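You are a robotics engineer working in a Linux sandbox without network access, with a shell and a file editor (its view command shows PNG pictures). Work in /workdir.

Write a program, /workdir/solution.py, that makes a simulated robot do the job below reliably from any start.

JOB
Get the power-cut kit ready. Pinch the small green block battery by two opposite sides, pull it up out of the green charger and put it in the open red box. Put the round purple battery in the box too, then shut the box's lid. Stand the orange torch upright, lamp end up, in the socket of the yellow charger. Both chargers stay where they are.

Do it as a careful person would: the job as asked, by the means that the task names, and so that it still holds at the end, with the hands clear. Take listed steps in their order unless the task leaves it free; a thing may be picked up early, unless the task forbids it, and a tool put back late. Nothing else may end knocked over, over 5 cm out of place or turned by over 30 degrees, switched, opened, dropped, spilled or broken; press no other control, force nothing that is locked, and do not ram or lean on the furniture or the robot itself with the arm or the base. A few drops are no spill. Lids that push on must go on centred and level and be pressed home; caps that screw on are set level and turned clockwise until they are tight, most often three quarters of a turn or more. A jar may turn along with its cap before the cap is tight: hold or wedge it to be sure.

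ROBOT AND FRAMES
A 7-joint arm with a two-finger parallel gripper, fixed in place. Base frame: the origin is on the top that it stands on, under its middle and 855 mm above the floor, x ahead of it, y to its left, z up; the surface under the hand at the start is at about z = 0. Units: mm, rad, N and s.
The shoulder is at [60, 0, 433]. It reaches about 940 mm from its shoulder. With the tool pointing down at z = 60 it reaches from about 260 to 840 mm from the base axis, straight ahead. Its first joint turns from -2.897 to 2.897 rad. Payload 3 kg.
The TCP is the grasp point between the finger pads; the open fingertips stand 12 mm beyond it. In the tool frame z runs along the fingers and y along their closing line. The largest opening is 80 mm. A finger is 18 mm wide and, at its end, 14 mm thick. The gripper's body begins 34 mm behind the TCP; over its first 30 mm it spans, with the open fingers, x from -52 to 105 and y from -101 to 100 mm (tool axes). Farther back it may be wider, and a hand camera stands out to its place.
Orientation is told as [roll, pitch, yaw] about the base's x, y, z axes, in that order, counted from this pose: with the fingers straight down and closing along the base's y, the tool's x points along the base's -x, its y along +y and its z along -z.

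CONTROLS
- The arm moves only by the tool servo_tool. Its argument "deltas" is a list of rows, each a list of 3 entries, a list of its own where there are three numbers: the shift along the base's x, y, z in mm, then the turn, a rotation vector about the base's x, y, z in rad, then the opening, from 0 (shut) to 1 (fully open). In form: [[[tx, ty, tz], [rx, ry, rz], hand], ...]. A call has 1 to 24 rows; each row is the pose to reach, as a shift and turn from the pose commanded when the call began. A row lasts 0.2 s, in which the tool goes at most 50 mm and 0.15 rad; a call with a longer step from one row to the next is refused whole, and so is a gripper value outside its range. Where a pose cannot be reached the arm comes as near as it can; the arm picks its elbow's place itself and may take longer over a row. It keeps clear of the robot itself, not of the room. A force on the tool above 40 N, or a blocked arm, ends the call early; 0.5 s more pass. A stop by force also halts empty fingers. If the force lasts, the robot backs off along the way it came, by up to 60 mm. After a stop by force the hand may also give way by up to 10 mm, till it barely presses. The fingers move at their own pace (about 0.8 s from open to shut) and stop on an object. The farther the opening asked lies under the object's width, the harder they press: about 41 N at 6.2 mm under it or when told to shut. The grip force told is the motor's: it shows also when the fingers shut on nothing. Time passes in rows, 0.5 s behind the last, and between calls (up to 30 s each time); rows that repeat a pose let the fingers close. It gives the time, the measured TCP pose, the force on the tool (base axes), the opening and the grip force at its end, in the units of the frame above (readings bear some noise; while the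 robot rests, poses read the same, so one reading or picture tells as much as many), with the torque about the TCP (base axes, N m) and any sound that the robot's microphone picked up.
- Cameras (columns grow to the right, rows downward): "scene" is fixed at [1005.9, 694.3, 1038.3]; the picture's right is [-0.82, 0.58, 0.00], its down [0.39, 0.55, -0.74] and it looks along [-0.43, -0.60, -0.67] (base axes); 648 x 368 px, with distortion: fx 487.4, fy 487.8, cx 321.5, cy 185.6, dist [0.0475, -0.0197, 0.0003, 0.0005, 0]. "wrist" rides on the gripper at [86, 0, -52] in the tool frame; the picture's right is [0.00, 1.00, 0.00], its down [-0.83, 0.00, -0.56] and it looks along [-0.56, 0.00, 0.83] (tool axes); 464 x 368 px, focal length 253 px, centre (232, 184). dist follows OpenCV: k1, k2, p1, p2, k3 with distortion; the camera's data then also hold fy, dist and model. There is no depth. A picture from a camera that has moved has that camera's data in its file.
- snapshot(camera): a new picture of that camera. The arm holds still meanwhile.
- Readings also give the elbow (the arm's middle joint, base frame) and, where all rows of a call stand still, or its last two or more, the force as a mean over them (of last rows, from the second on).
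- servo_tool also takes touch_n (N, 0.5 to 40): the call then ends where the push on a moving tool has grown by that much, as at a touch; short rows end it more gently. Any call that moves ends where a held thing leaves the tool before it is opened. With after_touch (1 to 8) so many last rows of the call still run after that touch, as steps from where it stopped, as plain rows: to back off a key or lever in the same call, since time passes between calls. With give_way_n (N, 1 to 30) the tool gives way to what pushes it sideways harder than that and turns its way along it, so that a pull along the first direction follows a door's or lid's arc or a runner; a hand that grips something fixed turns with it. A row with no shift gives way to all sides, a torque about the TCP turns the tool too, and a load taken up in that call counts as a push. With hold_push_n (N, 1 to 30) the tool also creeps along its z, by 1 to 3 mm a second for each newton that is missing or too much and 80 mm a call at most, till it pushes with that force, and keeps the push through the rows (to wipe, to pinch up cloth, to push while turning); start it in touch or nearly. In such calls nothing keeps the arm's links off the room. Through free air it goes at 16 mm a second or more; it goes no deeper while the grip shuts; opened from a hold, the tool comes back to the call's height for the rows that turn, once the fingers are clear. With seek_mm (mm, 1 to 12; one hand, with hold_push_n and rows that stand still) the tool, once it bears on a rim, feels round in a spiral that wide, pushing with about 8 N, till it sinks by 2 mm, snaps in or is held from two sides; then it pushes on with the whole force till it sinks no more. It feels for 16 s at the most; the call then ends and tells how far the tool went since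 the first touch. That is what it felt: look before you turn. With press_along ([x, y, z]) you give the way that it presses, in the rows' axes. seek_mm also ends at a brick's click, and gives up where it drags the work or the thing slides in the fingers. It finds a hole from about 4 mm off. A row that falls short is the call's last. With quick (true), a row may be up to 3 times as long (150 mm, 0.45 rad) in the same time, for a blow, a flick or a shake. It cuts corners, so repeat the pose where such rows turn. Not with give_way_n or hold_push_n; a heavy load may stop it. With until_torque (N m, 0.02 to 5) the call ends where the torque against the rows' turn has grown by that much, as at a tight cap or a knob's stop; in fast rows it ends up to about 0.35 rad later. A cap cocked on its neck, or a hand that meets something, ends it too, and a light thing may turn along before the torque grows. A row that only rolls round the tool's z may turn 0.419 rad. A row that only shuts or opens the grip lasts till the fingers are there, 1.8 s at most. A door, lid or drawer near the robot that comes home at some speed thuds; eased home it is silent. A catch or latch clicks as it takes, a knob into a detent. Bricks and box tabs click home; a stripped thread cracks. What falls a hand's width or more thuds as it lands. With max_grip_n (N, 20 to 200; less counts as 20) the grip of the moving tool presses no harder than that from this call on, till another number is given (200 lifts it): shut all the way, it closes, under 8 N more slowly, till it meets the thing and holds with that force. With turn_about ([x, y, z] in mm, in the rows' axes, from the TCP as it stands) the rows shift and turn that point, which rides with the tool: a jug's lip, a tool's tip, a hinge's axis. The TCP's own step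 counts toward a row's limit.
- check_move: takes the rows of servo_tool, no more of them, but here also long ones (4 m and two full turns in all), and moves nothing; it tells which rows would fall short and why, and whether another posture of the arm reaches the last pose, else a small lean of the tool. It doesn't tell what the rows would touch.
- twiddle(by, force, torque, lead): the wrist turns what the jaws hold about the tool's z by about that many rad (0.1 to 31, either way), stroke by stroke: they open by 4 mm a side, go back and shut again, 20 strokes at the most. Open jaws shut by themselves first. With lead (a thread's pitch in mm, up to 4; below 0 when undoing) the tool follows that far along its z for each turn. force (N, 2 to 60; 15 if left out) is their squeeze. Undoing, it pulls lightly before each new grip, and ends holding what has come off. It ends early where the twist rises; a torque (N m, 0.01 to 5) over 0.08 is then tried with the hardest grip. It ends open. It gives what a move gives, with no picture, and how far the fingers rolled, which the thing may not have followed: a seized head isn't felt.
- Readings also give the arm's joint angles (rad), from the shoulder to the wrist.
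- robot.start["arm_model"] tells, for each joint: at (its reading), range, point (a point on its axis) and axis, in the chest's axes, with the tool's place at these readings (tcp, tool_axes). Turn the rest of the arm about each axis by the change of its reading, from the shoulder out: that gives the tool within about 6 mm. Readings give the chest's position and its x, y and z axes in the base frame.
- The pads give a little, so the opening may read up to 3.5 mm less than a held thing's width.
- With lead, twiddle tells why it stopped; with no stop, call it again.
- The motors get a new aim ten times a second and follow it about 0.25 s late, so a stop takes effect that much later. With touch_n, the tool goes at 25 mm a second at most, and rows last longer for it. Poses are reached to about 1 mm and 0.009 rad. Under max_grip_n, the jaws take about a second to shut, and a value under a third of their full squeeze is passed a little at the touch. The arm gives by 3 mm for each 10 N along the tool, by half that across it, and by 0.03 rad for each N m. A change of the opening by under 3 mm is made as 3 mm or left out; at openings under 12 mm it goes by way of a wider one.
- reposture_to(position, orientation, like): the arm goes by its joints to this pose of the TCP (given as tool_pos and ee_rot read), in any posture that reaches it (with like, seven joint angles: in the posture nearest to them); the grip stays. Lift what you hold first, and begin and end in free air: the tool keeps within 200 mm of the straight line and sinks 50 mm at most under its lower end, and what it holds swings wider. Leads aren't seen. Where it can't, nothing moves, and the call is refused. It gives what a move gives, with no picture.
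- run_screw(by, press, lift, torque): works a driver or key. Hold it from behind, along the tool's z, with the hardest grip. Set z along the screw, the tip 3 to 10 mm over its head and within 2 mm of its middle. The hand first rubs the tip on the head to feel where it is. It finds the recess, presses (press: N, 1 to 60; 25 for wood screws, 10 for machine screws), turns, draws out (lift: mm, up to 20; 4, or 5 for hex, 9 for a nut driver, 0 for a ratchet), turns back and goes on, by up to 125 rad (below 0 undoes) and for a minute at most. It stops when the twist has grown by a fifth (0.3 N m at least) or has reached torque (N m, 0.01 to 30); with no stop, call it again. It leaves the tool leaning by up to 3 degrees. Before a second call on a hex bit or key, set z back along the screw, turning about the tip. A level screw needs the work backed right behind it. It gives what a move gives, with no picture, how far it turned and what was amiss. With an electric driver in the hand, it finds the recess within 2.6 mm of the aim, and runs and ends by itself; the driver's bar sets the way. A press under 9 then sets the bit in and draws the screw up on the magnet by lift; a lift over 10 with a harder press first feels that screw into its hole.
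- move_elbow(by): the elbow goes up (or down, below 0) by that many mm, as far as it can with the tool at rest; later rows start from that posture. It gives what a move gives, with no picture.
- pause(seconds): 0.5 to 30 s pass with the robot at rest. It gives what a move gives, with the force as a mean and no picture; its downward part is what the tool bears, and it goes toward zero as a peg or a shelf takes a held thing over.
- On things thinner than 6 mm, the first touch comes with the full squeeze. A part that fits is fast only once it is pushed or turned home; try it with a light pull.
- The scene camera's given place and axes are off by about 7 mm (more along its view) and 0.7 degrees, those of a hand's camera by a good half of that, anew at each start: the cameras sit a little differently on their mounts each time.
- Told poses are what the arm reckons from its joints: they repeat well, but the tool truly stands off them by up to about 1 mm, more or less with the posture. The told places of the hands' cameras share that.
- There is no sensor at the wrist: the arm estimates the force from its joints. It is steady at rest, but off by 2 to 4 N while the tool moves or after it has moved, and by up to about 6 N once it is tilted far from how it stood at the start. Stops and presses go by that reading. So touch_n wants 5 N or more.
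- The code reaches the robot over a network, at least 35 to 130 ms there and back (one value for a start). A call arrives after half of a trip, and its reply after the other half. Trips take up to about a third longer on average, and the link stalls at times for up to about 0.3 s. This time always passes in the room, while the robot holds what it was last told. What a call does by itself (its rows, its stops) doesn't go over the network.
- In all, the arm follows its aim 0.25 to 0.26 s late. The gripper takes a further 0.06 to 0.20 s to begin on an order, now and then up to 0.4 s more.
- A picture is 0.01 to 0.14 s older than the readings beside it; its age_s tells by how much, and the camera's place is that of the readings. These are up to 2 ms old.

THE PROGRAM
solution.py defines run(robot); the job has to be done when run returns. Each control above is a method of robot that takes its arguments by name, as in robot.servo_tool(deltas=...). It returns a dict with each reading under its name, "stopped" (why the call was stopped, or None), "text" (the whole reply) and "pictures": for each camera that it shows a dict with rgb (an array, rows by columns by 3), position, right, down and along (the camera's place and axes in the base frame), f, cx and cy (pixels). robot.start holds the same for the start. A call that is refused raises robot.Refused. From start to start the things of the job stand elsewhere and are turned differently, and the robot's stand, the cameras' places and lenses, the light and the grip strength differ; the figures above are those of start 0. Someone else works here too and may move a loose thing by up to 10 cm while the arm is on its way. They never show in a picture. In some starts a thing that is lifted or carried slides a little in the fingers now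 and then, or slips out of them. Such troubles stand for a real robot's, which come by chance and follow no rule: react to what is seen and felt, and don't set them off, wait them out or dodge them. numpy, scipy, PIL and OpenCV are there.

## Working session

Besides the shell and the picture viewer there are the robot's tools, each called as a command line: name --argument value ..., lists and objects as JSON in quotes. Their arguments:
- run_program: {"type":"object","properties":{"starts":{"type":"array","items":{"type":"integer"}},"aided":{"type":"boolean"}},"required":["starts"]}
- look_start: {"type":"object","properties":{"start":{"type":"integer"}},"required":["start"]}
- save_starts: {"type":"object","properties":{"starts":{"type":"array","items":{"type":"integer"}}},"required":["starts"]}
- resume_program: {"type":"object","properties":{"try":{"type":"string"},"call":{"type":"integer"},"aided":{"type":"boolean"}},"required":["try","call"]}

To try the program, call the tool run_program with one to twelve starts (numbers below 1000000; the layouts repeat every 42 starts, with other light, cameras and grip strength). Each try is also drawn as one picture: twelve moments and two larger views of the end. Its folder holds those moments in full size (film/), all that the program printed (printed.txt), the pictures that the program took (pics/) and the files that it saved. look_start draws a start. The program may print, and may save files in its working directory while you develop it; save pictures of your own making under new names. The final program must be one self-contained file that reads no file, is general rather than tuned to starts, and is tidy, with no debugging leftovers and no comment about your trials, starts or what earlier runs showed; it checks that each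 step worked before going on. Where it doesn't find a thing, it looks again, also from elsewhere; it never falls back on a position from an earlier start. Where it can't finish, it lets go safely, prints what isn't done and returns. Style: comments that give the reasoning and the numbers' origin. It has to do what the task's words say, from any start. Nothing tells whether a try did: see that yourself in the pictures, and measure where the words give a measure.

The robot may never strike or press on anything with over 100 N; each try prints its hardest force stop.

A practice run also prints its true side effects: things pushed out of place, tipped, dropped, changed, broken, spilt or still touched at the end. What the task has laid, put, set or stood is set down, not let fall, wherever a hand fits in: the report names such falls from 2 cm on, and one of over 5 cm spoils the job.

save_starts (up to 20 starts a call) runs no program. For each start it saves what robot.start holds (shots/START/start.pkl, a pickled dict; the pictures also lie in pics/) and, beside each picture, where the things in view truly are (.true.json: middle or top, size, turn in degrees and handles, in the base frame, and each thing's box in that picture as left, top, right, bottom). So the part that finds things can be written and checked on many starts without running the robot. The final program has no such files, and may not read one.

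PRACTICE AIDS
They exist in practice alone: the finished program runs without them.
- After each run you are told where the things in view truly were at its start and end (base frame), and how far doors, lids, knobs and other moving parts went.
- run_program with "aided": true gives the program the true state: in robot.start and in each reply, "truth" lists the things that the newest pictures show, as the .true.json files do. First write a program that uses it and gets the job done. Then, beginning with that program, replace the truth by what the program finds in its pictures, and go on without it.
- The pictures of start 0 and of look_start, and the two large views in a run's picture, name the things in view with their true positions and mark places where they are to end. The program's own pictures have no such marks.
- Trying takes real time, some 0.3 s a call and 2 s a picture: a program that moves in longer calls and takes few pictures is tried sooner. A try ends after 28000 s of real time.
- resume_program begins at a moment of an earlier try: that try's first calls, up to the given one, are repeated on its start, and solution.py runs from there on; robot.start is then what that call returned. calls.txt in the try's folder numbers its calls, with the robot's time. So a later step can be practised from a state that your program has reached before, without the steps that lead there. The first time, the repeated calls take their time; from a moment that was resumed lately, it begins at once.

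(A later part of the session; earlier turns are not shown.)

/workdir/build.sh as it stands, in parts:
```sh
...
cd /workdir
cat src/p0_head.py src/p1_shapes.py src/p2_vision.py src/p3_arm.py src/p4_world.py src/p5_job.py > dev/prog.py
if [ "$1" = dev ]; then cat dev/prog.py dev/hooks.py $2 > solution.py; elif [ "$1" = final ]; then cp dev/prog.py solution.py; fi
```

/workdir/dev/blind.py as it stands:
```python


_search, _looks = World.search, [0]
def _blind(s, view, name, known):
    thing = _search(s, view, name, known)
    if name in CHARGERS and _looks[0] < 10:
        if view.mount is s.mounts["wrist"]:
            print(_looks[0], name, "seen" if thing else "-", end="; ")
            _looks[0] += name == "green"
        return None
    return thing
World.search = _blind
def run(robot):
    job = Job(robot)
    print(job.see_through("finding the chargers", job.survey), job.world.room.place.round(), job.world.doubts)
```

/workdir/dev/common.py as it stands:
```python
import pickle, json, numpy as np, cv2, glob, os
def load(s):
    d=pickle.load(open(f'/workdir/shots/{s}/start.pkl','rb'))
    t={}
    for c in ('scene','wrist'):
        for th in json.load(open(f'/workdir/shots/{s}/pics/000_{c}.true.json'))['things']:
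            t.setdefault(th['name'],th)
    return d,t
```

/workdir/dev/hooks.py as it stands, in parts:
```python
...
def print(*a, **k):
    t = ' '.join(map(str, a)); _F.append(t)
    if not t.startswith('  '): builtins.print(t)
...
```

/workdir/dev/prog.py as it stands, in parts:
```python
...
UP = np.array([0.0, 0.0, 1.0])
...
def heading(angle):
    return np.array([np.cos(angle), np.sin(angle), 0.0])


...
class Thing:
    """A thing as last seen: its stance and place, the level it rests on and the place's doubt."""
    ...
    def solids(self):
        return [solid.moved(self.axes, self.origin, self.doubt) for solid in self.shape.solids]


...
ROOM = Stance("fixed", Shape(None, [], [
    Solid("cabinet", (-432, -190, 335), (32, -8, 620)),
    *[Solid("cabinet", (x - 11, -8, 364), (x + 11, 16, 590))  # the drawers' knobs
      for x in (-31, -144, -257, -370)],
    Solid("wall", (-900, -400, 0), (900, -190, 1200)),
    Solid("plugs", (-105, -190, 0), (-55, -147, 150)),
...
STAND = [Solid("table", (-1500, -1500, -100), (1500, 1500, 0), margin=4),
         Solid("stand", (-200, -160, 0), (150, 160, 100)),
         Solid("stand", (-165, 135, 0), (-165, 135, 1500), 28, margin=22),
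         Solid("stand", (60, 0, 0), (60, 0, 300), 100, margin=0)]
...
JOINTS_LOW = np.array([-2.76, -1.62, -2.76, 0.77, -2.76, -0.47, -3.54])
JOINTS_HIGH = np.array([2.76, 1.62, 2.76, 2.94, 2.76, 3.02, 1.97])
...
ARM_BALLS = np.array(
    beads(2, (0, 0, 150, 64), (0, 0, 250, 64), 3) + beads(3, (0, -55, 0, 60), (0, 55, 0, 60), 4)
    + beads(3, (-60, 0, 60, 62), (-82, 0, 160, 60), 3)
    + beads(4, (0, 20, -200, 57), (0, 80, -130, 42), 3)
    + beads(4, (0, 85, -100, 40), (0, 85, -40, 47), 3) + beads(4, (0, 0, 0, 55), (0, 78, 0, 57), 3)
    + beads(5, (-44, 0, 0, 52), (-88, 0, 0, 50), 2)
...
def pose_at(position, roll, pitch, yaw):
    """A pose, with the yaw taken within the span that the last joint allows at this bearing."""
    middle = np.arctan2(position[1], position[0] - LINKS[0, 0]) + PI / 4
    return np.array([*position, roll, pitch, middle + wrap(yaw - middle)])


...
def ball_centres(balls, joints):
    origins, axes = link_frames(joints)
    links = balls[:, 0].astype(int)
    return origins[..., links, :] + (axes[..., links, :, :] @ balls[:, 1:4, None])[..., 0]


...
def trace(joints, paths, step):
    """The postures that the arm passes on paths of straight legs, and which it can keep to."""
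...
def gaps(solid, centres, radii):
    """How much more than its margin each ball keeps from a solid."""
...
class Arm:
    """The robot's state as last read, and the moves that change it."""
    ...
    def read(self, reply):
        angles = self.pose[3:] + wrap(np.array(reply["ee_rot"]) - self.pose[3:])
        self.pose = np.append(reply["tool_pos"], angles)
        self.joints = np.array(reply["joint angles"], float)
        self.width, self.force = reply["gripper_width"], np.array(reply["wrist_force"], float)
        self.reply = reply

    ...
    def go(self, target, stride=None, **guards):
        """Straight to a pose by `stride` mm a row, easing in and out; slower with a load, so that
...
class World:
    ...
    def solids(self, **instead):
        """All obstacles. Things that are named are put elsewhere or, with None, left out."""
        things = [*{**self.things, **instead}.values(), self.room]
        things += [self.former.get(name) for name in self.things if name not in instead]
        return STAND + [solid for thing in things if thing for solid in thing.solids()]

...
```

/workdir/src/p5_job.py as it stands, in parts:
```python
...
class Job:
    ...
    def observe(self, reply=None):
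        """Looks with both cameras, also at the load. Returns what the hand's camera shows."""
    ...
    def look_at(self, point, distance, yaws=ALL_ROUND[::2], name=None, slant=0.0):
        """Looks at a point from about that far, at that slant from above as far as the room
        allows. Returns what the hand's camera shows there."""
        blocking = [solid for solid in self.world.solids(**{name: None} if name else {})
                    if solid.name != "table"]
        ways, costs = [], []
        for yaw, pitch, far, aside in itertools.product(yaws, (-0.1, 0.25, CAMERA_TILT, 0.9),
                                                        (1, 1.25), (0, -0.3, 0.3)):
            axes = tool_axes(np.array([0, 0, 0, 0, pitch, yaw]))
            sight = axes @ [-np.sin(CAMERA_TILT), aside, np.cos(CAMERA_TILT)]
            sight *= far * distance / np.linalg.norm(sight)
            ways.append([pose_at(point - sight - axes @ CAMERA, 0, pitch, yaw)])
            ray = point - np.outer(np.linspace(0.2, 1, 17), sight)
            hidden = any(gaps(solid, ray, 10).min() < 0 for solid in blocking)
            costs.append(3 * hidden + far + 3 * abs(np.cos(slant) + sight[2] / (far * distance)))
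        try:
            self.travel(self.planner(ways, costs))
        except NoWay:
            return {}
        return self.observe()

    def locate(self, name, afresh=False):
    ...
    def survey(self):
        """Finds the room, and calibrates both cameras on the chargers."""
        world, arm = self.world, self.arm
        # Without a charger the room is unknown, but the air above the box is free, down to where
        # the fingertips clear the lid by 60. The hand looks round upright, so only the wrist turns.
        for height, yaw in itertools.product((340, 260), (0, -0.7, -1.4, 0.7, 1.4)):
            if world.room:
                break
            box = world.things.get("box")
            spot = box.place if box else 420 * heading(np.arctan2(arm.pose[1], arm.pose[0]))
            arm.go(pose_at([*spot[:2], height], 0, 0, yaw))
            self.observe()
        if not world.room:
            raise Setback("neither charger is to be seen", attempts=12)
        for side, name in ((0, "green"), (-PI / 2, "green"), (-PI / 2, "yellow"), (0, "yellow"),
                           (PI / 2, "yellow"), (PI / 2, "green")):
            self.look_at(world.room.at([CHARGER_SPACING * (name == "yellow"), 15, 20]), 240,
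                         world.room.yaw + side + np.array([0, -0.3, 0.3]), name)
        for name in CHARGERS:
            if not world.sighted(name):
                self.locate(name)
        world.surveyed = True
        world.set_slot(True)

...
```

```bash
cd /workdir; cp solution_v9_final.py solution.py; sed -n 28,53p runs/035_start32/calls.txt | tr '\n' ';'; echo; ls runs/035_start32/film runs/035_start32/pics | tr '\n' ' '; sed -n 1,42p dev/hooks.py; sed -n 78,100p dev/hooks.py; sed -n 14,131p src/p3_arm.py
```

```text
28 32.9 s servo_tool;29 35.3 s servo_tool;30 35.4 s snapshot;31 35.5 s snapshot;32 37.7 s servo_tool;33 40.2 s servo_tool;34 41.6 s servo_tool;35 41.7 s snapshot;36 41.8 s snapshot;37 45.6 s servo_tool;38 48.3 s servo_tool;39 49.7 s servo_tool;40 49.8 s snapshot;41 49.9 s snapshot;42 52.7 s servo_tool;43 52.7 s snapshot;44 52.9 s snapshot;45 56.3 s servo_tool;46 56.3 s snapshot;47 56.4 s snapshot;48 61.0 s servo_tool;49 61.0 s snapshot;50 61.1 s snapshot;51 64.5 s servo_tool;52 64.5 s snapshot;53 64.6 s snapshot;
runs/035_start32/film: 00_0s.png 01_6s.png 02_13s.png 03_16s.png 04_23s.png 05_31s.png 06_31s.png 07_42s.png 08_48s.png 09_53s.png 10_61s.png 11_65s.png  runs/035_start32/pics: 000_scene.json 000_scene.png 000_wrist.json 000_wrist.png 002_scene.json 002_scene.png 003_wrist.json 003_wrist.png 005_scene.json 005_scene.png 006_wrist.json 006_wrist.png 008_scene.json 008_scene.png 009_wrist.json 009_wrist.png 012_scene.json 012_scene.png 013_wrist.json 013_wrist.png 015_scene.json 015_scene.png 016_wrist.json 016_wrist.png 018_scene.json 018_scene.png 019_wrist.json 019_wrist.png 021_scene.json 021_scene.png 022_wrist.json 022_wrist.png 024_scene.json 024_scene.png 025_wrist.json 025_wrist.png 028_scene.json 028_scene.png 029_wrist.json 029_wrist.png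 032_scene.json 032_scene.png 033_wrist.json 033_wrist.png 038_scene.json 038_scene.png 039_wrist.json 039_wrist.png 044_scene.json 044_scene.png 045_wrist.json 045_wrist.png 047_scene.json 047_scene.png 048_wrist.json 048_wrist.png 050_scene.json 050_scene.png 051_wrist.json 051_wrist.png 053_scene.json 053_scene.png 054_wrist.json 054_wrist.png 056_scene.json 056_scene.png 057_wrist.json 057_wrist.png 

# ======================= dev hooks (never in the final file) =======================
import pickle, time, traceback, builtins
_F = []
def print(*a, **k):
    t = ' '.join(map(str, a)); _F.append(t)
    if not t.startswith('  '): builtins.print(t)
_LOG = []
_TRUTH = {}
_T0 = time.process_time()
def _truth(reply):
    for t in reply.get('truth', []) or []:
        r = np.radians
        n = t['name']
        new = None
        if n == 'charged spare battery': new = ('block', (*t['centre'], r(t['yaw']) + PI, t.get('tilt')))
        if n == 'battery charger':
            c = np.array(t['centre'], float); y = r(t['yaw']) + PI
            c = c - 17 * heading(y + PI / 2); new = ('green', (*c, y, 0))
        if n == 'torch charger cradle': new = ('yellow', (*t['top'], r(t['yaw']) + PI, 0))
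        if n == 'orange torch': new = ('torch', (*t['centre'], 0, t.get('tilt')))
        if n == 'torch battery': new = ('cell', (*t['centre'], r(t['yaw']) + PI / 2, t.get('tilt')))
        if n == 'lunch box': new = ('box', (*t['centre'], r(t['yaw']), t.get('tilt')))
        if new:
            old = _TRUTH.get(new[0])
            if old and np.hypot(old[0] - new[1][0], old[1] - new[1][1]) > 3:
                print(f'      TRUE {new[0]} now {np.round(new[1][:3])} tilt {new[1][4]} (was {np.round(old[:3])})')
            _TRUTH[new[0]] = new[1]
class _Spy:
    def __init__(s, r):
        s.r = r; s.start = r.start; s.Refused = r.Refused; s.n = 0; _truth(r.start); _LOG.append(('start', r.start))
    def reposture_to(s, **k): return s.servo_tool(f='reposture_to', **k)
    def servo_tool(s, f='servo_tool', **k):
        rep = getattr(s.r, f)(**k); s.n += 1; _LOG.append(('servo', {a: b for a, b in rep.items() if a != 'text'}, k))
        extra = {a: b for a, b in rep.items() if ('lean' in a or a == 'heard' or 'press of' in a)}
        print(f"   [{s.n}]{'S' * (f[0] == 'r')} t{rep['clock']:.0f} {np.round(rep['tool_pos']).astype(int)} {np.round(rep['ee_rot'],2)} q{np.round(rep['joint angles'],1)} w{rep['gripper_width']} F{np.round(rep['wrist_force'])}", (rep['stopped'] or '')[-45:], extra or '')
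        return rep
    def snapshot(s, **k):
        rep = s.r.snapshot(**k); s.n += 1; _LOG.append(('snap', rep, k)); _truth(rep); return rep
    def __getattr__(s, a):
        return getattr(s.r, a)
_run = run
def run(robot):
    try:
        _run(_Spy(robot))
    except Exception:
        print(traceback.format_exc())
    print('cpu', round(time.process_time() - _T0))
    open('trace.txt', 'w').write('\n'.join(_F))
    pickle.dump(_LOG, open('log.pkl', 'wb'))


def beads(link, first, last, count):
    """Balls (link, x, y, z, radius) in a row."""
    return [(link, *ball) for ball in np.linspace(first, last, count)]


# Balls that enclose the arm, fitted to its outline in the scene camera. Link 7 is the hand.
ARM_BALLS = np.array(
    beads(2, (0, 0, 150, 64), (0, 0, 250, 64), 3) + beads(3, (0, -55, 0, 60), (0, 55, 0, 60), 4)
    + beads(3, (-60, 0, 60, 62), (-82, 0, 160, 60), 3)
    + beads(4, (0, 20, -200, 57), (0, 80, -130, 42), 3)
    + beads(4, (0, 85, -100, 40), (0, 85, -40, 47), 3) + beads(4, (0, 0, 0, 55), (0, 78, 0, 57), 3)
    + beads(5, (-44, 0, 0, 52), (-88, 0, 0, 50), 2)
    + beads(5, (-88, 0, -38, 50), (-88, 0, 66, 47), 5)
    + beads(7, (0, 0, -122, 46), (0, -62, -126, 31), 3)
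    + beads(7, (0, 45, -116, 20), (0, 80, -104, 24), 2)
    + beads(7, (0, -76, -80, 28), (0, 73, -80, 28), 7)
    + beads(7, (0, -83, -54, 20), (0, 81, -54, 20), 10)
    + beads(7, (-41, -9, -53, 14), (-41, 9, -53, 14), 2) + [(7, -33, 0, -78, 26)]
    + beads(7, (92, 0, -60, 23), (40, 0, -105, 19), 3))
# The same for a finger (x, y, z, radius), with y from its pad's face.
FINGER_BALLS = np.array([(0, 7, 3, 10), (0, 9, -10, 12), (0, 12, -24, 14)], float)
FINGER_SIDE = [(0, -12), (0, 11), (15, 11), (30, -45), (10, -45)]  # its corners (y, z)
GLOBE = lathe((0.5, -0.87), (1, 0), (0.5, 0.87))


def tool_axes(poses):
    return (turn(2, poses[..., 5]) @ turn(1, poses[..., 4]) @ turn(0, poses[..., 3])) * [-1, 1, -1]


def pose_at(position, roll, pitch, yaw):
    """A pose, with the yaw taken within the span that the last joint allows at this bearing."""
    middle = np.arctan2(position[1], position[0] - LINKS[0, 0]) + PI / 4
    return np.array([*position, roll, pitch, middle + wrap(yaw - middle)])


def shifted(pose, shift):
    return pose + np.append(shift, [0, 0, 0])


def effort(change):
    """The length of a move, with a turn counted as on a lever of 300 mm."""
    return np.maximum(np.linalg.norm(change[..., :3], axis=-1),
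                      300 * np.linalg.norm(change[..., 3:], axis=-1))


def link_frames(joints):
    """Origins and axes of the seven links and the tool, for an array of postures."""
    origins, frames = [], []
    origin, axes = 0.0, np.broadcast_to(np.eye(3), joints.shape[:-1] + (3, 3))
    for k, link in enumerate(LINKS):
        origin = origin + axes @ link
        if k < 7:
            axes = axes @ turn(2 - k % 2, joints[..., k])
        origins.append(origin)
        frames.append(axes)
    return np.stack(origins, -2), np.stack(frames, -3)


def ball_centres(balls, joints):
    origins, axes = link_frames(joints)
    links = balls[:, 0].astype(int)
    return origins[..., links, :] + (axes[..., links, :, :] @ balls[:, 1:4, None])[..., 0]


def reach(joints, poses, rounds=2):
    """Postures near the given ones with the tool at the poses, and whether it gets there.
    The controller moves the joints as little as it can, and so does this."""
    wanted = tool_axes(poses)
    for _ in range(rounds):
        origins, axes = link_frames(joints)
        spins = np.stack([axes[..., k, :, 2 - k % 2] for k in range(7)], -2)
        levers = np.cross(spins, origins[..., 7:, :] - origins[..., :7, :]) / 300
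        slopes = np.concatenate([levers, spins], -1)
        miss = np.concatenate([(poses[..., :3] - origins[..., 7, :]) / 300,
                               np.cross(axes[..., 7, :, :], wanted, axis=-2).sum(-1) / 2], -1)
        weights = np.linalg.solve(slopes.swapaxes(-1, -2) @ slopes + 1e-4 * np.eye(6),
                                  miss[..., None])
        joints = joints + np.clip((slopes @ weights)[..., 0], -0.4, 0.4)
    return joints, np.abs(miss).max(-1) < 0.03


def trace(joints, paths, step):
    """The postures that the arm passes on paths of straight legs, and which it can keep to."""
    joints = np.broadcast_to(joints, (len(paths), 7))
    postures, kept = [joints], np.ones(len(paths), bool)
    for start, end in zip(paths.swapaxes(0, 1), paths.swapaxes(0, 1)[1:]):
        for poses in np.linspace(start, end, int(effort(end - start).max() / step) + 2)[1:]:
            joints, reached = reach(joints, poses)
            postures.append(joints)
            kept &= reached
    return np.stack(postures, 1), kept


def swivels(joints, poses):
    """Each posture, then four to either side with the elbow swung round and the tool still."""
    family = [reach(joints, poses, 4)[0]]
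    for side in (-1, 1):
        joints, nudge = family[0], side * np.array([1.0, 0, -1, 0, 0, 0, 0])
        for _ in range(4):
            nudge = 0.35 * nudge / (np.linalg.norm(nudge, axis=-1, keepdims=True) + 1e-9)
            family.append(reach(joints + nudge, poses, 3)[0])
            joints, nudge = family[-1], family[-1] - joints
    return np.stack(family, 1)


def gaps(solid, centres, radii):
    """How much more than its margin each ball keeps from a solid."""
    beyond = np.abs((centres - solid.centre) @ solid.axes) - solid.half

    def corner(a, b):
        return np.hypot(np.maximum(a, 0), np.maximum(b, 0)) + np.minimum(np.maximum(a, b), 0)

    return (corner(corner(beyond[..., 0], beyond[..., 1]) - solid.radius, beyond[..., 2])
            - radii - solid.margin)
```

View /workdir/runs/035_start32/film.png

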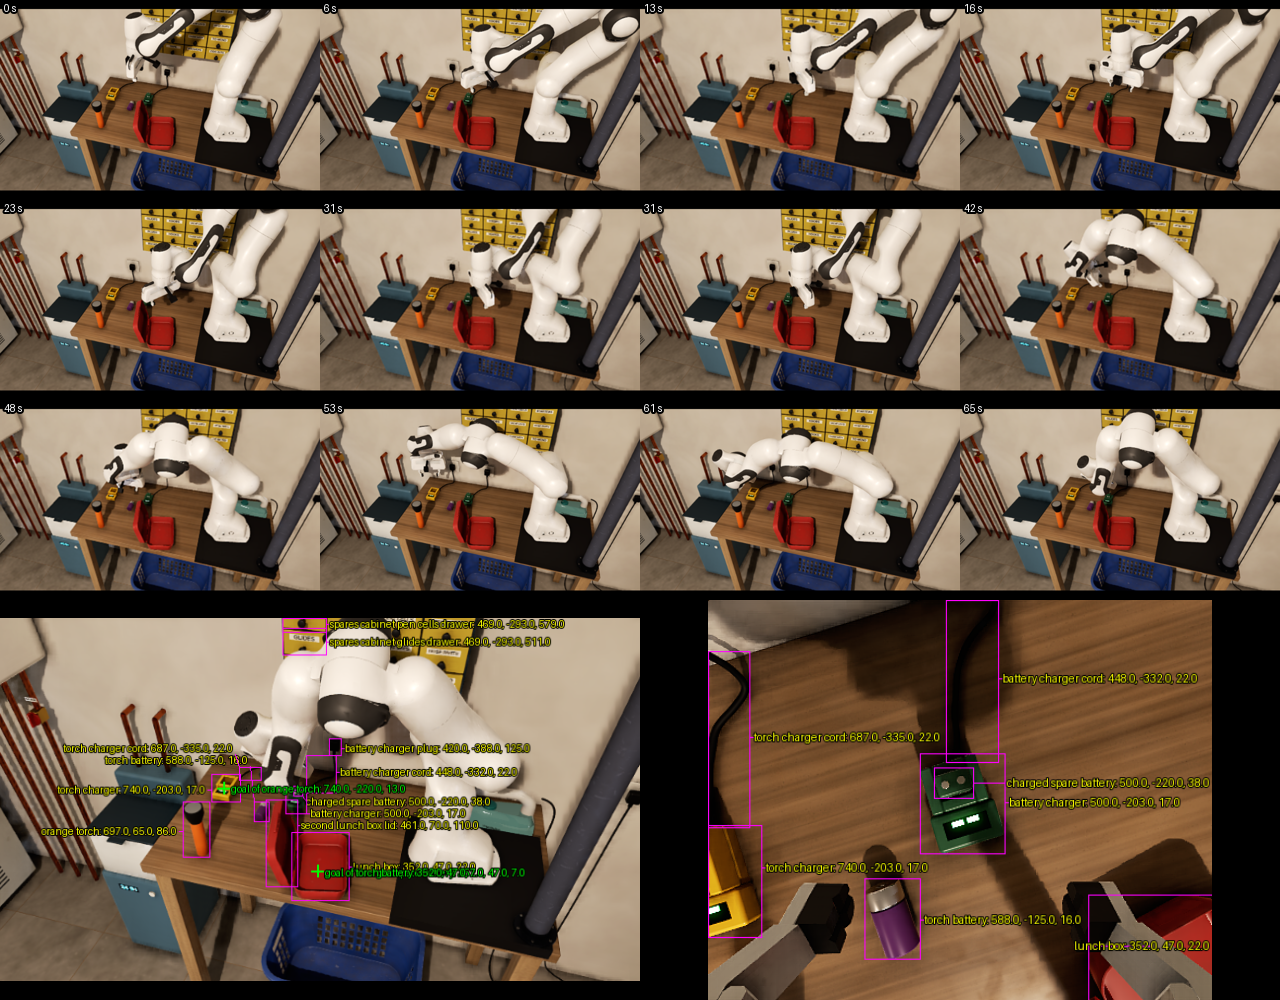

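```bash
cd /workdir/dev; cat prog.py blind.py hooks.py > ../solution.py; sed -i 's/print(_looks\[0\], name, "seen" if thing else "-", end="; ")/pass/' ../solution.py
```

```text
(no output)
```

run_program --starts '[32]'

```text
start 32: the program ran to its end; ended at 64 s after 53 calls; force stops 0; side effects: none; picture: runs/036_start32/film.png
truly, at the start (base frame, mm): charged spare battery middle [500.0, -220.0, 38.0], turned 180.0 degrees; lunch box middle [352.0, 47.0, 22.0], turned -78.0 degrees; torch battery middle [588.0, -125.0, 16.0], turned -178.0 degrees; second lunch box lid middle [461.0, 70.0, 110.0], turned to 105.0 degrees (shut 0.0, open 105.0); orange torch middle [697.0, 65.0, 86.0], turned 59.0 degrees; torch charger cradle top [740.0, -220.0, 13.0], turned 180.0 degrees; spares cabinet bulbs drawer middle [469.0, -293.0, 375.0], slid to 0.0 (shut 0.0, open 120.0); spares cabinet tape drawer middle [356.0, -293.0, 375.0], slid to 0.0 (shut 0.0, open 120.0); spares cabinet hooks drawer middle [356.0, -293.0, 443.0], slid to 0.0 (shut 0.0, open 120.0); spares cabinet glides drawer middle [469.0, -293.0, 511.0], slid to 0.0 (shut 0.0, open 120.0); spares cabinet knobs drawer middle [356.0, -293.0, 511.0], slid to -0.0 (shut 0.0, open 120.0); spares cabinet pen cells drawer middle [469.0, -293.0, 579.0], slid to 0.0 (shut 0.0, open 120.0); spares cabinet washers drawer middle [243.0, -293.0, 375.0], slid to 0.0 (shut 0.0, open 120.0); spares cabinet found keys drawer middle [243.0, -293.0, 443.0], slid to 0.0 (shut 0.0, open 120.0); spares cabinet torch cells drawer middle [356.0, -293.0, 579.0], slid to 0.0 (shut 0.0, open 120.0); battery charger middle [500.0, -203.0, 17.0], turned 180.0 degrees
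truly, at the end (base frame, mm): charged spare battery middle [500.0, -220.0, 38.0], turned 180.0 degrees; lunch box middle [352.0, 47.0, 22.0], turned -78.0 degrees; torch battery middle [588.0, -125.0, 16.0], turned -178.0 degrees; second lunch box lid middle [461.0, 70.0, 110.0], turned to 105.0 degrees (shut 0.0, open 105.0); orange torch middle [697.0, 65.0, 86.0], turned 59.0 degrees; torch charger cradle top [740.0, -220.0, 13.0], turned 180.0 degrees; battery charger middle [500.0, -203.0, 17.0], turned 180.0 degrees; battery charger cord middle [448.0, -332.0, 22.0]; battery charger plug middle [420.0, -388.0, 125.0], turned 180.0 degrees; torch charger middle [740.0, -203.0, 17.0], turned 180.0 degrees; torch charger cord middle [687.0, -335.0, 22.0]; spares cabinet washers drawer middle [243.0, -293.0, 375.0], slid to 0.0 (shut 0.0, open 120.0); spares cabinet glides drawer middle [469.0, -293.0, 511.0], slid to 0.0 (shut 0.0, open 120.0); spares cabinet pen cells drawer middle [469.0, -293.0, 579.0], slid to 0.0 (shut 0.0, open 120.0)
truly, parts that move: second lunch box lid turns from 0 (shut) to 105 (open) degrees: 105 at the start, 105 to 105 on the way, 105 at the end; spares cabinet bulbs drawer slides from 0 (shut) to 120 (open) mm: 0 at the start, 0 to 0 on the way, 0 at the end; spares cabinet tape drawer slides from 0 (shut) to 120 (open) mm: 0 at the start, 0 to 0 on the way, 0 at the end; spares cabinet hooks drawer slides from 0 (shut) to 120 (open) mm: 0 at the start, 0 to 0 on the way, 0 at the end; spares cabinet glides drawer slides from 0 (shut) to 120 (open) mm: 0 at the start, 0 to 0 on the way, 0 at the end; spares cabinet knobs drawer slides from 0 (shut) to 120 (open) mm: -0 at the start, -0 to -0 on the way, -0 at the end; spares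 cabinet pen cells drawer slides from 0 (shut) to 120 (open) mm: 0 at the start, 0 to 0 on the way, 0 at the end; spares cabinet washers drawer slides from 0 (shut) to 120 (open) mm: 0 at the start, 0 to 0 on the way, 0 at the end
finding the chargers: stopped in row 5: the arm was blocked (forearm on something outside); the commanded pose is now the measured one
True [ 499. -221.    0.] {'wrist': 1.5, 'scene': 28.0}
cpu 10
```

```bash
cd /workdir; cp solution_v9_final.py solution.py; grep "^   \[" runs/036_start32/trace.txt | cut -c1-190
```

```text
   [0] scene: box(345,37,282) d31 open; torch(692,53,0) d31 standing; cell(579,-136,271) d31 lying
   [0] wrist: box(351,43,283) d20 open; torch(696,63,0) d12 standing; cell(587,-128,272) d12 lying
   [1] t3 [351  42 339] [-0.  0.  0.] q[ 0.1 -0.7  0.1  3.   0.1  0.9  0.1] w80.0 F[-0.  1.  0.]  
   [2] scene: box(349,44,282) d31 open; torch(696,60,0) d31 standing; cell(584,-128,272) d31 lying
   [3] wrist: box(349,42,283) d12 open; torch(694,63,0) d12 standing; cell(587,-127,271) d12 lying
   [4] t5 [350  42 341] [-0.   0.  -0.7] q[-0.  -0.7  0.2  3.   0.2  0.9  0.7] w80.0 F[ 1.  1. -1.]  
   [5] scene: box(349,44,282) d31 open; torch(696,61,0) d31 standing; cell(585,-128,272) d31 lying
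   [6] wrist: box(349,43,283) d12 open; torch(692,65,0) d17 standing
   [7] t8 [348  43 340] [ 0.  -0.  -1.4] q[-0.2 -0.8  0.4  3.   0.3  0.9  1.3] w80.0 F[-0. -0.  0.]  
   [8] scene: box(349,44,282) d31 open; torch(696,61,0) d31 standing; cell(584,-128,273) d31 lying
   [9] wrist: box(349,45,282) d12 open
   [10] t13 [349  45 340] [0.   0.01 0.7 ] q[ 0.2 -0.7 -0.1  3.  -0.1  0.9 -0.5] w80.0 F[ 0.  1. -2.]  
   [11] scene: box(349,45,282) d31 open; torch(696,61,0) d31 standing; cell(584,-128,272) d31 lying
   [12] wrist: box(351,43,282) d12 open; torch(697,64,0) d25 standing; cell(589,-127,269) d12 lying
   [13] t16 [350  44 340] [0.  0.  1.4] q[ 0.4 -0.7 -0.2  3.  -0.2  0.9 -1.1] w80.0 F[-0.  0. -0.]  
   [14] scene: box(349,45,282) d31 open; torch(696,61,0) d31 standing; cell(584,-127,273) d31 lying
   [15] wrist: box(352,45,283) d12 open
   [16] t19 [352  44 260] [-0. -0. -0.] q[ 0.5 -0.5 -0.5  3.  -0.4  0.6  0.4] w80.0 F[-1.  1.  2.]  
   [17] scene: box(349,45,282) d31 open; torch(696,62,0) d31 standing; cell(585,-127,273) d31 lying
   [18] wrist: box(350,42,283) d11 open; torch(691,64,0) d19 standing; cell(586,-127,267) d12 lying
   [19] t22 [350  43 260] [ 0.   0.  -0.7] q[ 0.6 -0.5 -0.6  3.  -0.5  0.6  1.2] w80.0 F[ 1. -0.  0.]  
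   [20] scene: box(349,45,282) d31 open; torch(696,61,0) d31 standing; cell(585,-127,274) d31 lying
   [21] wrist: box(349,43,283) d11 open
   [22] t25 [349  43 260] [-0.   0.  -1.4] q[ 0.6 -0.5 -0.6  3.  -0.5  0.6  1.9] w80.0 F[ 1.  2. -1.]  
   [23] scene: box(349,44,282) d31 open; torch(696,61,0) d31 standing; cell(585,-127,274) d31 lying
   [24] wrist: box(348,45,282) d11 open
   [25] t30 [349  45 260] [ 0.  -0.   0.7] q[ 0.9 -0.7 -1.   3.  -0.8  0.7  0. ] w80.0 F[ 0.  0. -1.]  
   [26] scene: box(349,44,282) d31 open; torch(697,61,0) d31 standing; cell(585,-127,272) d31 lying
   [27] wrist: box(351,44,282) d11 open
   [28] t32 [350  43 260] [-0.    0.    0.92] q[ 0.9 -0.7 -1.   3.  -0.8  0.7 -0.2] w80.0 F[-1.  0. -0.] ); the commanded pose is now the measured one {'the forearm leant on something, up to
   [29] t35 [350  44 340] [ 0. -0. -0.] q[ 0.7 -0.8 -0.6  2.9 -0.5  1.   0.6] w80.0 F[ 1.  1. -1.]  {'hardest press of base, trunk or arm so far': '34 N'}
   [30] scene: box(349,44,282) d31 open; yellow(737,-227,-2) d31 empty; green(496,-224,6) d31 loaded; torch(696,61,0) d31 standing; cell(585,-127,273) d31 lying
   [31] wrist: box(349,42,283) d12 open; yellow(741,-222,1) d22 empty; green(501,-224,0) d12 loaded; torch(695,63,0) d12 standing; cell(588,-127,270) d12 lying
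   [32] t37 [448  55 301] [0.   0.31 0.17] q[ 1.1 -0.2 -1.   2.5 -0.2  1.1  0.1] w80.0 F[ 0.  1. -0.]  {'hardest press of base, trunk or arm so far': '34 N'}
   [33] t40 [ 566 -162  178] [0.   0.6  0.31] q[ 0.5  0.8 -0.8  1.9  0.3  1.2 -0.7] w80.0 F[-1.  0. -0.]  {'hardest press of base, trunk or arm so far': '34 N'}
   [34] t41 [ 543 -198  168] [-0.    0.59  0.31] q[ 0.5  0.8 -0.8  1.9  0.3  1.1 -0.8] w80.0 F[-0.  2. -2.]  {'hardest press of base, trunk or arm so far': '34 N'}
   [35] scene: box(350,44,282) d31 open; yellow(739,-227,1) d31 empty; green(496,-224,5) d31 loaded; torch(696,61,0) d31 standing; cell(585,-128,272) d31 lying
   [36] wrist: green(500,-222,0) d11 loaded; cell(587,-126,272) d11 lying
   [37] t45 [ 604 -124  164] [-0.01  0.23 -0.67] q[ 0.5  0.8 -0.8  2.   0.8  1.  -0.1] w80.0 F[-0.  1.  0.]  {'hardest press of base, trunk or arm so far': '34 N'}
   [38] t48 [ 590 -114  163] [ 0.   -0.1  -1.57] q[ 0.8  0.8 -1.   2.2  1.   0.7  0.8] w80.0 F[ 0.  2. -2.]  {'hardest press of base, trunk or arm so far': '34 N'}
   [39] t49 [ 566 -152  154] [ 0.   -0.1  -1.57] q[ 0.8  0.8 -1.   2.2  1.   0.7  0.6] w80.0 F[-1.  2. -1.]  {'hardest press of base, trunk or arm so far': '34 N'}
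   [40] scene: box(350,44,282) d31 open; yellow(739,-226,1) d31 empty; green(497,-224,6) d31 loaded; torch(696,61,0) d31 standing; cell(585,-127,272) d31 lying
   [41] wrist: yellow(737,-219,-2) d9 empty; green(498,-219,-1) d9 loaded; cell(585,-125,271) d9 lying
   [42] t52 [ 736 -197  174] [-0.01  0.25 -1.27] q[ 0.2  1.1 -0.8  1.3  0.9  1.3  0.5] w80.0 F[-1.  1. -1.]  {'hardest press of base, trunk or arm so far': '34 N'}
   [43] scene: box(350,44,282) d31 open; yellow(739,-225,-0) d31 empty; green(497,-223,5) d31 loaded; torch(696,63,0) d31 standing; cell(586,-127,273) d31 lying
   [44] wrist: yellow(739,-220,-0) d2 empty; cell(587,-125,273) d3 lying
   [45] t56 [ 730 -202  175] [ 0.01  0.25 -0.29] q[ 0.2  1.1 -0.7  1.2  0.6  1.3 -0.3] w80.0 F[-0.  1. -0.]  {'hardest press of base, trunk or arm so far': '34 N'}
   [46] scene: box(350,44,282) d31 open; yellow(739,-225,1) d31 empty; green(497,-223,5) d31 loaded; torch(697,62,0) d31 standing; cell(586,-127,271) d31 lying
   [47] wrist: yellow(739,-220,-0) d2 empty
   [48] t60 [ 751 -166  168] [-0.    0.59  1.27] q[ 0.4  1.1 -0.7  1.4  0.1  1.  -1.4] w80.0 F[-1.  1. -1.]  {'hardest press of base, trunk or arm so far': '34 N'}
   [49] scene: box(350,44,282) d31 open; yellow(738,-224,-0) d31 empty; green(497,-223,5) d31 loaded; torch(696,63,0) d31 standing; cell(586,-126,274) d31 lying
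   [50] wrist: yellow(739,-221,0) d3 empty; green(497,-222,2) d15 loaded; cell(587,-126,272) d3 lying
   [51] t64 [ 511 -166  169] [-0.    0.6   1.27] q[ 0.8  0.7 -1.   2.4 -0.   0.5 -1.3] w80.0 F[-0.  1. -1.]  {'hardest press of base, trunk or arm so far': '34 N'}
   [52] scene: box(350,44,282) d31 open; yellow(739,-225,-1) d31 empty; green(498,-224,7) d31 loaded; torch(697,63,0) d31 standing; cell(586,-126,272) d31 lying
   [53] wrist: yellow(741,-221,-0) d13 empty; green(498,-222,-0) d2 loaded; cell(586,-127,271) d3 lying
```

```bash
cd /workdir/dev; cat > t_vant.py <<'EOF'
from prog import *
from common import load
class R: Refused=Exception
def test(rmin,heights,yaws):
    out=[]
    for s in range(42):
        d,t=load(s);r=R();r.start=d;arm=Arm(r)
        g=np.array(t['charged spare battery']['centre'][:2]);y=np.array(t['torch charger cradle']['top'][:2]);yaw=np.arctan2(*(y-g)[::-1])
        room=Thing(ROOM,*g,yaw,doubt=0);b=np.array(t['lunch box']['centre'][:2])
        b=b*max(1,rmin/np.linalg.norm(b))
        path=[arm.pose]+[pose_at([*b,h],0,0,w) for h in heights for w in yaws]*2
        Q,kept=trace(arm.joints,np.array([path]),24);C=ball_centres(ARM_BALLS,Q[0])
        gap=np.min([gaps(so,C,ARM_BALLS[:,4]).min(1)+so.margin for so in room.solids()+STAND[2:3]],0)
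        out.append((gap[1:].min(),gap[0],Q[0,:,3].max(),np.minimum(Q[0]-JOINTS_LOW,JOINTS_HIGH-Q[0]).min(),kept[0]))
    o=np.array(out);k=np.argsort(o[:,0])[:4]
    print(rmin,heights,'least gaps',[(int(i),int(o[i,0]),int(o[i,1])) for i in k],'q4 max %.2f leeway %.2f'%(o[:,2].max(),o[:,3].min()),'kept',o[:,4].all())
Y=(0,-0.7,-1.4,0.7,1.4)
for rmin in(0,460,500,540): test(rmin,(340,260),Y)
EOF
OMP_NUM_THREADS=1 python t_vant.py
```

```text
0 (340, 260) least gaps [(32, -14, 91), (9, -6, -1), (15, 3, 0), (35, 10, -8)] q4 max 3.04 leeway -0.29 kept True
460 (340, 260) least gaps [(9, -2, -1), (15, 3, 0), (35, 12, -8), (6, 18, 1)] q4 max 2.83 leeway -0.31 kept True
500 (340, 260) least gaps [(15, 2, 0), (9, 6, -1), (35, 14, -8), (6, 21, 1)] q4 max 2.83 leeway -0.31 kept True
540 (340, 260) least gaps [(15, 1, 0), (9, 11, -1), (35, 12, -8), (6, 21, 1)] q4 max 2.83 leeway -0.30 kept True
```

```bash
cd /workdir; python - <<'EOF'
f='src/p5_job.py';s=open(f).read()
a=s.index('        # Without a charger the room is unknown');b=s.index('            self.observe()\n        if not world.room:')
s=s[:a]+'''        # Without a charger the room is unknown, but the air toward the box is free, down to where
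        # the fingertips clear the lid by 60. The hand looks round from there upright, and 500 out:
        # any nearer, the arm folds up to its limit and swings its elbow aside.
        for height, side in itertools.product((340, 260), (0, -0.7, -1.4, 0.7, 1.4)):
            if world.room:
                break
            toward = world.things["box"].place if "box" in world.things else arm.pose
            bearing = np.arctan2(toward[1], toward[0])
            arm.go(pose_at(500 * heading(bearing) + height * UP, 0, 0, bearing + side))
'''+s[b:]
open(f,'w').write(s)
f='dev/t_vant.py';s=open(f).read()
s=s.replace('b=b*max(1,rmin/np.linalg.norm(b))','b=b*rmin/np.linalg.norm(b)').replace('0,0,w)','0,0,w+np.arctan2(b[1],b[0]))').replace('in(0,460,500,540)','in(500,)')
open(f,'w').write(s)
EOF
./build.sh; awk 'length>100' dev/prog.py; cd dev; OMP_NUM_THREADS=1 python t_vant.py; sed -n 172,192p ../src/p5_job.py; cat prog.py blind.py > ../solution.py
```

```text
500 (340, 260) least gaps [(35, -3, -8), (15, 2, 0), (9, 7, -1), (6, 22, 1)] q4 max 2.83 leeway 0.11 kept True
    def survey(self):
        """Finds the room, and calibrates both cameras on the chargers."""
        world, arm = self.world, self.arm
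        # Without a charger the room is unknown, but the air toward the box is free, down to where
        # the fingertips clear the lid by 60. The hand looks round from there upright, and 500 out:
        # any nearer, the arm folds up to its limit and swings its elbow aside.
        for height, side in itertools.product((340, 260), (0, -0.7, -1.4, 0.7, 1.4)):
            if world.room:
                break
            toward = world.things["box"].place if "box" in world.things else arm.pose
            bearing = np.arctan2(toward[1], toward[0])
            arm.go(pose_at(500 * heading(bearing) + height * UP, 0, 0, bearing + side))
            self.observe()
        if not world.room:
            raise Setback("neither charger is to be seen", attempts=12)
        for side, name in ((0, "green"), (-PI / 2, "green"), (-PI / 2, "yellow"), (0, "yellow"),
                           (PI / 2, "yellow"), (PI / 2, "green")):
            self.look_at(world.room.at([CHARGER_SPACING * (name == "yellow"), 15, 20]), 240,
                         world.room.yaw + side + np.array([0, -0.3, 0.3]), name)
        for name in CHARGERS:
            if not world.sighted(name):
```

run_program --starts '[32,35,15]'

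```text
start 32: the program ran to its end; ended at 63 s after 52 calls; force stops 0; side effects: none; picture: runs/037_start32/film.png
truly, at the start (base frame, mm): charged spare battery middle [500.0, -220.0, 38.0], turned 180.0 degrees; lunch box middle [352.0, 47.0, 22.0], turned -78.0 degrees; torch battery middle [588.0, -125.0, 16.0], turned -178.0 degrees; second lunch box lid middle [461.0, 70.0, 110.0], turned to 105.0 degrees (shut 0.0, open 105.0); orange torch middle [697.0, 65.0, 86.0], turned 59.0 degrees; torch charger cradle top [740.0, -220.0, 13.0], turned 180.0 degrees; spares cabinet bulbs drawer middle [469.0, -293.0, 375.0], slid to 0.0 (shut 0.0, open 120.0); spares cabinet tape drawer middle [356.0, -293.0, 375.0], slid to 0.0 (shut 0.0, open 120.0); spares cabinet hooks drawer middle [356.0, -293.0, 443.0], slid to 0.0 (shut 0.0, open 120.0); spares cabinet glides drawer middle [469.0, -293.0, 511.0], slid to 0.0 (shut 0.0, open 120.0); spares cabinet knobs drawer middle [356.0, -293.0, 511.0], slid to -0.0 (shut 0.0, open 120.0); spares cabinet pen cells drawer middle [469.0, -293.0, 579.0], slid to 0.0 (shut 0.0, open 120.0); spares cabinet washers drawer middle [243.0, -293.0, 375.0], slid to 0.0 (shut 0.0, open 120.0); spares cabinet found keys drawer middle [243.0, -293.0, 443.0], slid to 0.0 (shut 0.0, open 120.0); spares cabinet torch cells drawer middle [356.0, -293.0, 579.0], slid to 0.0 (shut 0.0, open 120.0); battery charger middle [500.0, -203.0, 17.0], turned 180.0 degrees
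truly, at the end (base frame, mm): charged spare battery middle [500.0, -220.0, 38.0], turned 180.0 degrees; lunch box middle [352.0, 47.0, 22.0], turned -78.0 degrees; torch battery middle [588.0, -125.0, 16.0], turned -178.0 degrees; second lunch box lid middle [461.0, 70.0, 110.0], turned to 105.0 degrees (shut 0.0, open 105.0); orange torch middle [697.0, 65.0, 86.0], turned 59.0 degrees; torch charger cradle top [740.0, -220.0, 13.0], turned 180.0 degrees; battery charger middle [500.0, -203.0, 17.0], turned 180.0 degrees; battery charger cord middle [448.0, -332.0, 22.0]; battery charger plug middle [420.0, -388.0, 125.0], turned 180.0 degrees; spares cabinet bulbs drawer middle [469.0, -293.0, 375.0], slid to 0.0 (shut 0.0, open 120.0); torch charger middle [740.0, -203.0, 17.0], turned 180.0 degrees; torch charger cord middle [687.0, -335.0, 22.0]; spares cabinet tape drawer middle [356.0, -293.0, 375.0], slid to 0.0 (shut 0.0, open 120.0); spares cabinet plugs drawer middle [469.0, -293.0, 443.0], slid to 0.0 (shut 0.0, open 120.0); spares cabinet hooks drawer middle [356.0, -293.0, 443.0], slid to 0.0 (shut 0.0, open 120.0); spares cabinet washers drawer middle [243.0, -293.0, 375.0], slid to 0.0 (shut 0.0, open 120.0)
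truly, parts that move: second lunch box lid turns from 0 (shut) to 105 (open) degrees: 105 at the start, 105 to 105 on the way, 105 at the end; spares cabinet bulbs drawer slides from 0 (shut) to 120 (open) mm: 0 at the start, 0 to 0 on the way, 0 at the end; spares cabinet tape drawer slides from 0 (shut) to 120 (open) mm: 0 at the start, 0 to 0 on the way, 0 at the end; spares cabinet hooks drawer slides from 0 (shut) to 120 (open) mm: 0 at the start, 0 to 0 on the way, 0 at the end; spares cabinet glides drawer slides from 0 (shut) to 120 (open) mm: 0 at the start, 0 to 0 on the way, 0 at the end; spares cabinet knobs drawer slides from 0 (shut) to 120 (open) mm: -0 at the start, -0 to -0 on the way, -0 at the end; spares cabinet pen cells drawer slides from 0 (shut) to 120 (open) mm: 0 at the start, 0 to 0 on the way, 0 at the end; spares cabinet washers drawer slides from 0 (shut) to 120 (open) mm: 0 at the start, 0 to 0 on the way, 0 at the end
0 yellow seen; 0 green seen; 1 yellow seen; 1 green seen; 2 yellow seen; 2 green seen; 3 yellow seen; 3 green seen; 4 yellow -; 4 green -; 5 yellow -; 5 green -; 6 yellow seen; 6 green -; 7 yellow seen; 7 green seen; 8 yellow seen; 8 green seen; 9 yellow -; 9 green -; True [ 499. -221.    0.] {'wrist': 1.5, 'scene': 28.0}

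start 35: the program ran to its end; ended at 68 s after 54 calls; force stops 0; side effects: none; picture: runs/037_start35/film.png
truly, at the start (base frame, mm): charged spare battery middle [220.0, 550.0, 38.0], turned -90.0 degrees; lunch box middle [50.0, 404.0, 22.0], turned 176.0 degrees; torch battery middle [141.0, 687.0, 16.0], turned -102.0 degrees; second lunch box lid middle [42.0, 292.0, 110.0], turned to 105.0 degrees (shut 0.0, open 105.0); orange torch middle [7.0, 615.0, 86.0], turned -112.0 degrees; torch charger cradle top [220.0, 790.0, 13.0], turned -90.0 degrees; spares cabinet bulbs drawer middle [293.0, 520.0, 375.0], slid to 0.0 (shut 0.0, open 120.0); spares cabinet plugs drawer middle [293.0, 520.0, 443.0], slid to 0.0 (shut 0.0, open 120.0); spares cabinet glides drawer middle [293.0, 520.0, 511.0], slid to 0.0 (shut 0.0, open 120.0); spares cabinet found keys drawer middle [293.0, 294.0, 443.0], slid to 0.0 (shut 0.0, open 120.0); spares cabinet pen cells drawer middle [293.0, 520.0, 579.0], slid to 0.0 (shut 0.0, open 120.0); battery charger plug middle [388.0, 470.0, 125.0], turned -90.0 degrees; battery charger middle [203.0, 550.0, 17.0], turned -90.0 degrees; spares cabinet odd bits drawer middle [293.0, 181.0, 375.0], slid to 0.0 (shut 0.0, open 120.0); battery charger cord middle [332.0, 498.0, 22.0]; torch charger plug middle [388.0, 710.0, 125.0], turned -90.0 degrees
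truly, at the end (base frame, mm): charged spare battery middle [220.0, 550.0, 38.0], turned -90.0 degrees; lunch box middle [50.0, 404.0, 22.0], turned 176.0 degrees; torch battery middle [141.0, 687.0, 16.0], turned -102.0 degrees; second lunch box lid middle [42.0, 292.0, 110.0], turned to 105.0 degrees (shut 0.0, open 105.0); orange torch middle [7.0, 615.0, 86.0], turned -112.0 degrees; torch charger cradle top [220.0, 790.0, 13.0], turned -90.0 degrees; battery charger middle [203.0, 550.0, 17.0], turned -90.0 degrees; battery charger cord middle [332.0, 498.0, 22.0]; battery charger plug middle [388.0, 470.0, 125.0], turned -90.0 degrees; spares cabinet bulbs drawer middle [293.0, 520.0, 375.0], slid to 0.0 (shut 0.0, open 120.0); torch charger plug middle [388.0, 710.0, 125.0], turned -90.0 degrees; torch charger middle [203.0, 790.0, 17.0], turned -90.0 degrees; torch charger cord middle [335.0, 737.0, 22.0]; spares cabinet tape drawer middle [293.0, 407.0, 375.0], slid to 0.0 (shut 0.0, open 120.0); spares cabinet plugs drawer middle [293.0, 520.0, 443.0], slid to 0.0 (shut 0.0, open 120.0); spares cabinet hooks drawer middle [293.0, 407.0, 443.0], slid to 0.0 (shut 0.0, open 120.0)
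truly, parts that move: second lunch box lid turns from 0 (shut) to 105 (open) degrees: 105 at the start, 105 to 105 on the way, 105 at the end; spares cabinet bulbs drawer slides from 0 (shut) to 120 (open) mm: 0 at the start, 0 to 0 on the way, 0 at the end; spares cabinet plugs drawer slides from 0 (shut) to 120 (open) mm: 0 at the start, 0 to 0 on the way, 0 at the end; spares cabinet glides drawer slides from 0 (shut) to 120 (open) mm: 0 at the start, 0 to 0 on the way, 0 at the end; spares cabinet found keys drawer slides from 0 (shut) to 120 (open) mm: 0 at the start, 0 to 0 on the way, 0 at the end; spares cabinet pen cells drawer slides from 0 (shut) to 120 (open) mm: 0 at the start, 0 to 0 on the way, 0 at the end; spares cabinet odd bits drawer slides from 0 (shut) to 120 (open) mm: 0 at the start, 0 to 0 on the way, 0 at the end; spares cabinet tape drawer slides from 0 (shut) to 120 (open) mm: 0 at the start, 0 to 0 on the way, 0 at the end
0 yellow seen; 0 green seen; 1 yellow seen; 1 green seen; 2 yellow seen; 2 green seen; 3 yellow seen; 3 green seen; 4 yellow seen; 4 green seen; 5 yellow -; 5 green seen; 6 yellow seen; 6 green seen; 7 yellow seen; 7 green seen; 8 yellow seen; 8 green seen; 9 yellow seen; 9 green seen; True [222. 550.   0.] {'wrist': 1.5, 'scene': 28.0}

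start 15: the program ran to its end; ended at 61 s after 52 calls; force stops 0; side effects: none; picture: runs/037_start15/film.png
truly, at the start (base frame, mm): charged spare battery middle [600.0, -220.0, 38.0], turned 180.0 degrees; lunch box middle [465.0, -41.0, 22.0], turned 151.0 degrees; torch battery middle [735.0, -180.0, 16.0], turned 15.0 degrees; second lunch box lid middle [411.0, -139.0, 110.0], turned to 105.0 degrees (shut 0.0, open 105.0); orange torch middle [897.0, 100.0, 86.0], turned -121.0 degrees; torch charger cradle top [840.0, -220.0, 13.0], turned 180.0 degrees; spares cabinet found keys drawer middle [343.0, -293.0, 443.0], slid to 0.0 (shut 0.0, open 120.0); spares cabinet washers drawer middle [343.0, -293.0, 375.0], slid to 0.0 (shut 0.0, open 120.0); spares cabinet valve caps drawer middle [343.0, -293.0, 511.0], slid to 0.0 (shut 0.0, open 120.0); spares cabinet to mend drawer middle [230.0, -293.0, 443.0], slid to 0.0 (shut 0.0, open 120.0); spares cabinet odd bits drawer middle [230.0, -293.0, 375.0], slid to 0.0 (shut 0.0, open 120.0); spares cabinet hose parts drawer middle [230.0, -293.0, 511.0], slid to 0.0 (shut 0.0, open 120.0); spares cabinet hooks drawer middle [456.0, -293.0, 443.0], slid to 0.0 (shut 0.0, open 120.0); spares cabinet tape drawer middle [456.0, -293.0, 375.0], slid to 0.0 (shut 0.0, open 120.0); spares cabinet knobs drawer middle [456.0, -293.0, 511.0], slid to -0.0 (shut 0.0, open 120.0); spares cabinet plugs drawer middle [569.0, -293.0, 443.0], slid to 0.0 (shut 0.0, open 120.0)
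truly, at the end (base frame, mm): charged spare battery middle [600.0, -220.0, 38.0], turned 180.0 degrees; lunch box middle [465.0, -41.0, 22.0], turned 151.0 degrees; torch battery middle [735.0, -180.0, 16.0], turned 15.0 degrees; second lunch box lid middle [411.0, -139.0, 110.0], turned to 105.0 degrees (shut 0.0, open 105.0); orange torch middle [897.0, 100.0, 86.0], turned -121.0 degrees; torch charger cradle top [840.0, -220.0, 13.0], turned 180.0 degrees; battery charger middle [600.0, -203.0, 17.0], turned 180.0 degrees; battery charger cord middle [548.0, -332.0, 22.0]; spares cabinet bulbs drawer middle [569.0, -293.0, 375.0], slid to 0.0 (shut 0.0, open 120.0); torch charger plug middle [760.0, -388.0, 125.0], turned 180.0 degrees; torch charger middle [840.0, -203.0, 17.0], turned 180.0 degrees; torch charger cord middle [787.0, -335.0, 22.0]; spares cabinet tape drawer middle [456.0, -293.0, 375.0], slid to 0.0 (shut 0.0, open 120.0); spares cabinet plugs drawer middle [569.0, -293.0, 443.0], slid to 0.0 (shut 0.0, open 120.0); spares cabinet hooks drawer middle [456.0, -293.0, 443.0], slid to 0.0 (shut 0.0, open 120.0); spares cabinet washers drawer middle [343.0, -293.0, 375.0], slid to 0.0 (shut 0.0, open 120.0)
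truly, parts that move: second lunch box lid turns from 0 (shut) to 105 (open) degrees: 105 at the start, 105 to 105 on the way, 105 at the end; spares cabinet found keys drawer slides from 0 (shut) to 120 (open) mm: 0 at the start, 0 to 0 on the way, 0 at the end; spares cabinet washers drawer slides from 0 (shut) to 120 (open) mm: 0 at the start, 0 to 0 on the way, 0 at the end; spares cabinet valve caps drawer slides from 0 (shut) to 120 (open) mm: 0 at the start, 0 to 0 on the way, 0 at the end; spares cabinet to mend drawer slides from 0 (shut) to 120 (open) mm: 0 at the start, 0 to 0 on the way, 0 at the end; spares cabinet odd bits drawer slides from 0 (shut) to 120 (open) mm: 0 at the start, 0 to 0 on the way, 0 at the end; spares cabinet hose parts drawer slides from 0 (shut) to 120 (open) mm: 0 at the start, 0 to 0 on the way, 0 at the end; spares cabinet hooks drawer slides from 0 (shut) to 120 (open) mm: 0 at the start, 0 to 0 on the way, 0 at the end
0 yellow seen; 0 green -; 1 yellow seen; 1 green seen; 2 yellow seen; 2 green seen; 3 yellow seen; 3 green seen; 4 yellow seen; 4 green seen; 5 yellow -; 5 green -; 6 yellow seen; 6 green seen; 7 yellow seen; 7 green seen; 8 yellow seen; 8 green seen; 9 yellow seen; 9 green seen; True [ 599. -220.    0.] {'wrist': 1.5, 'scene': 28.0}
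```

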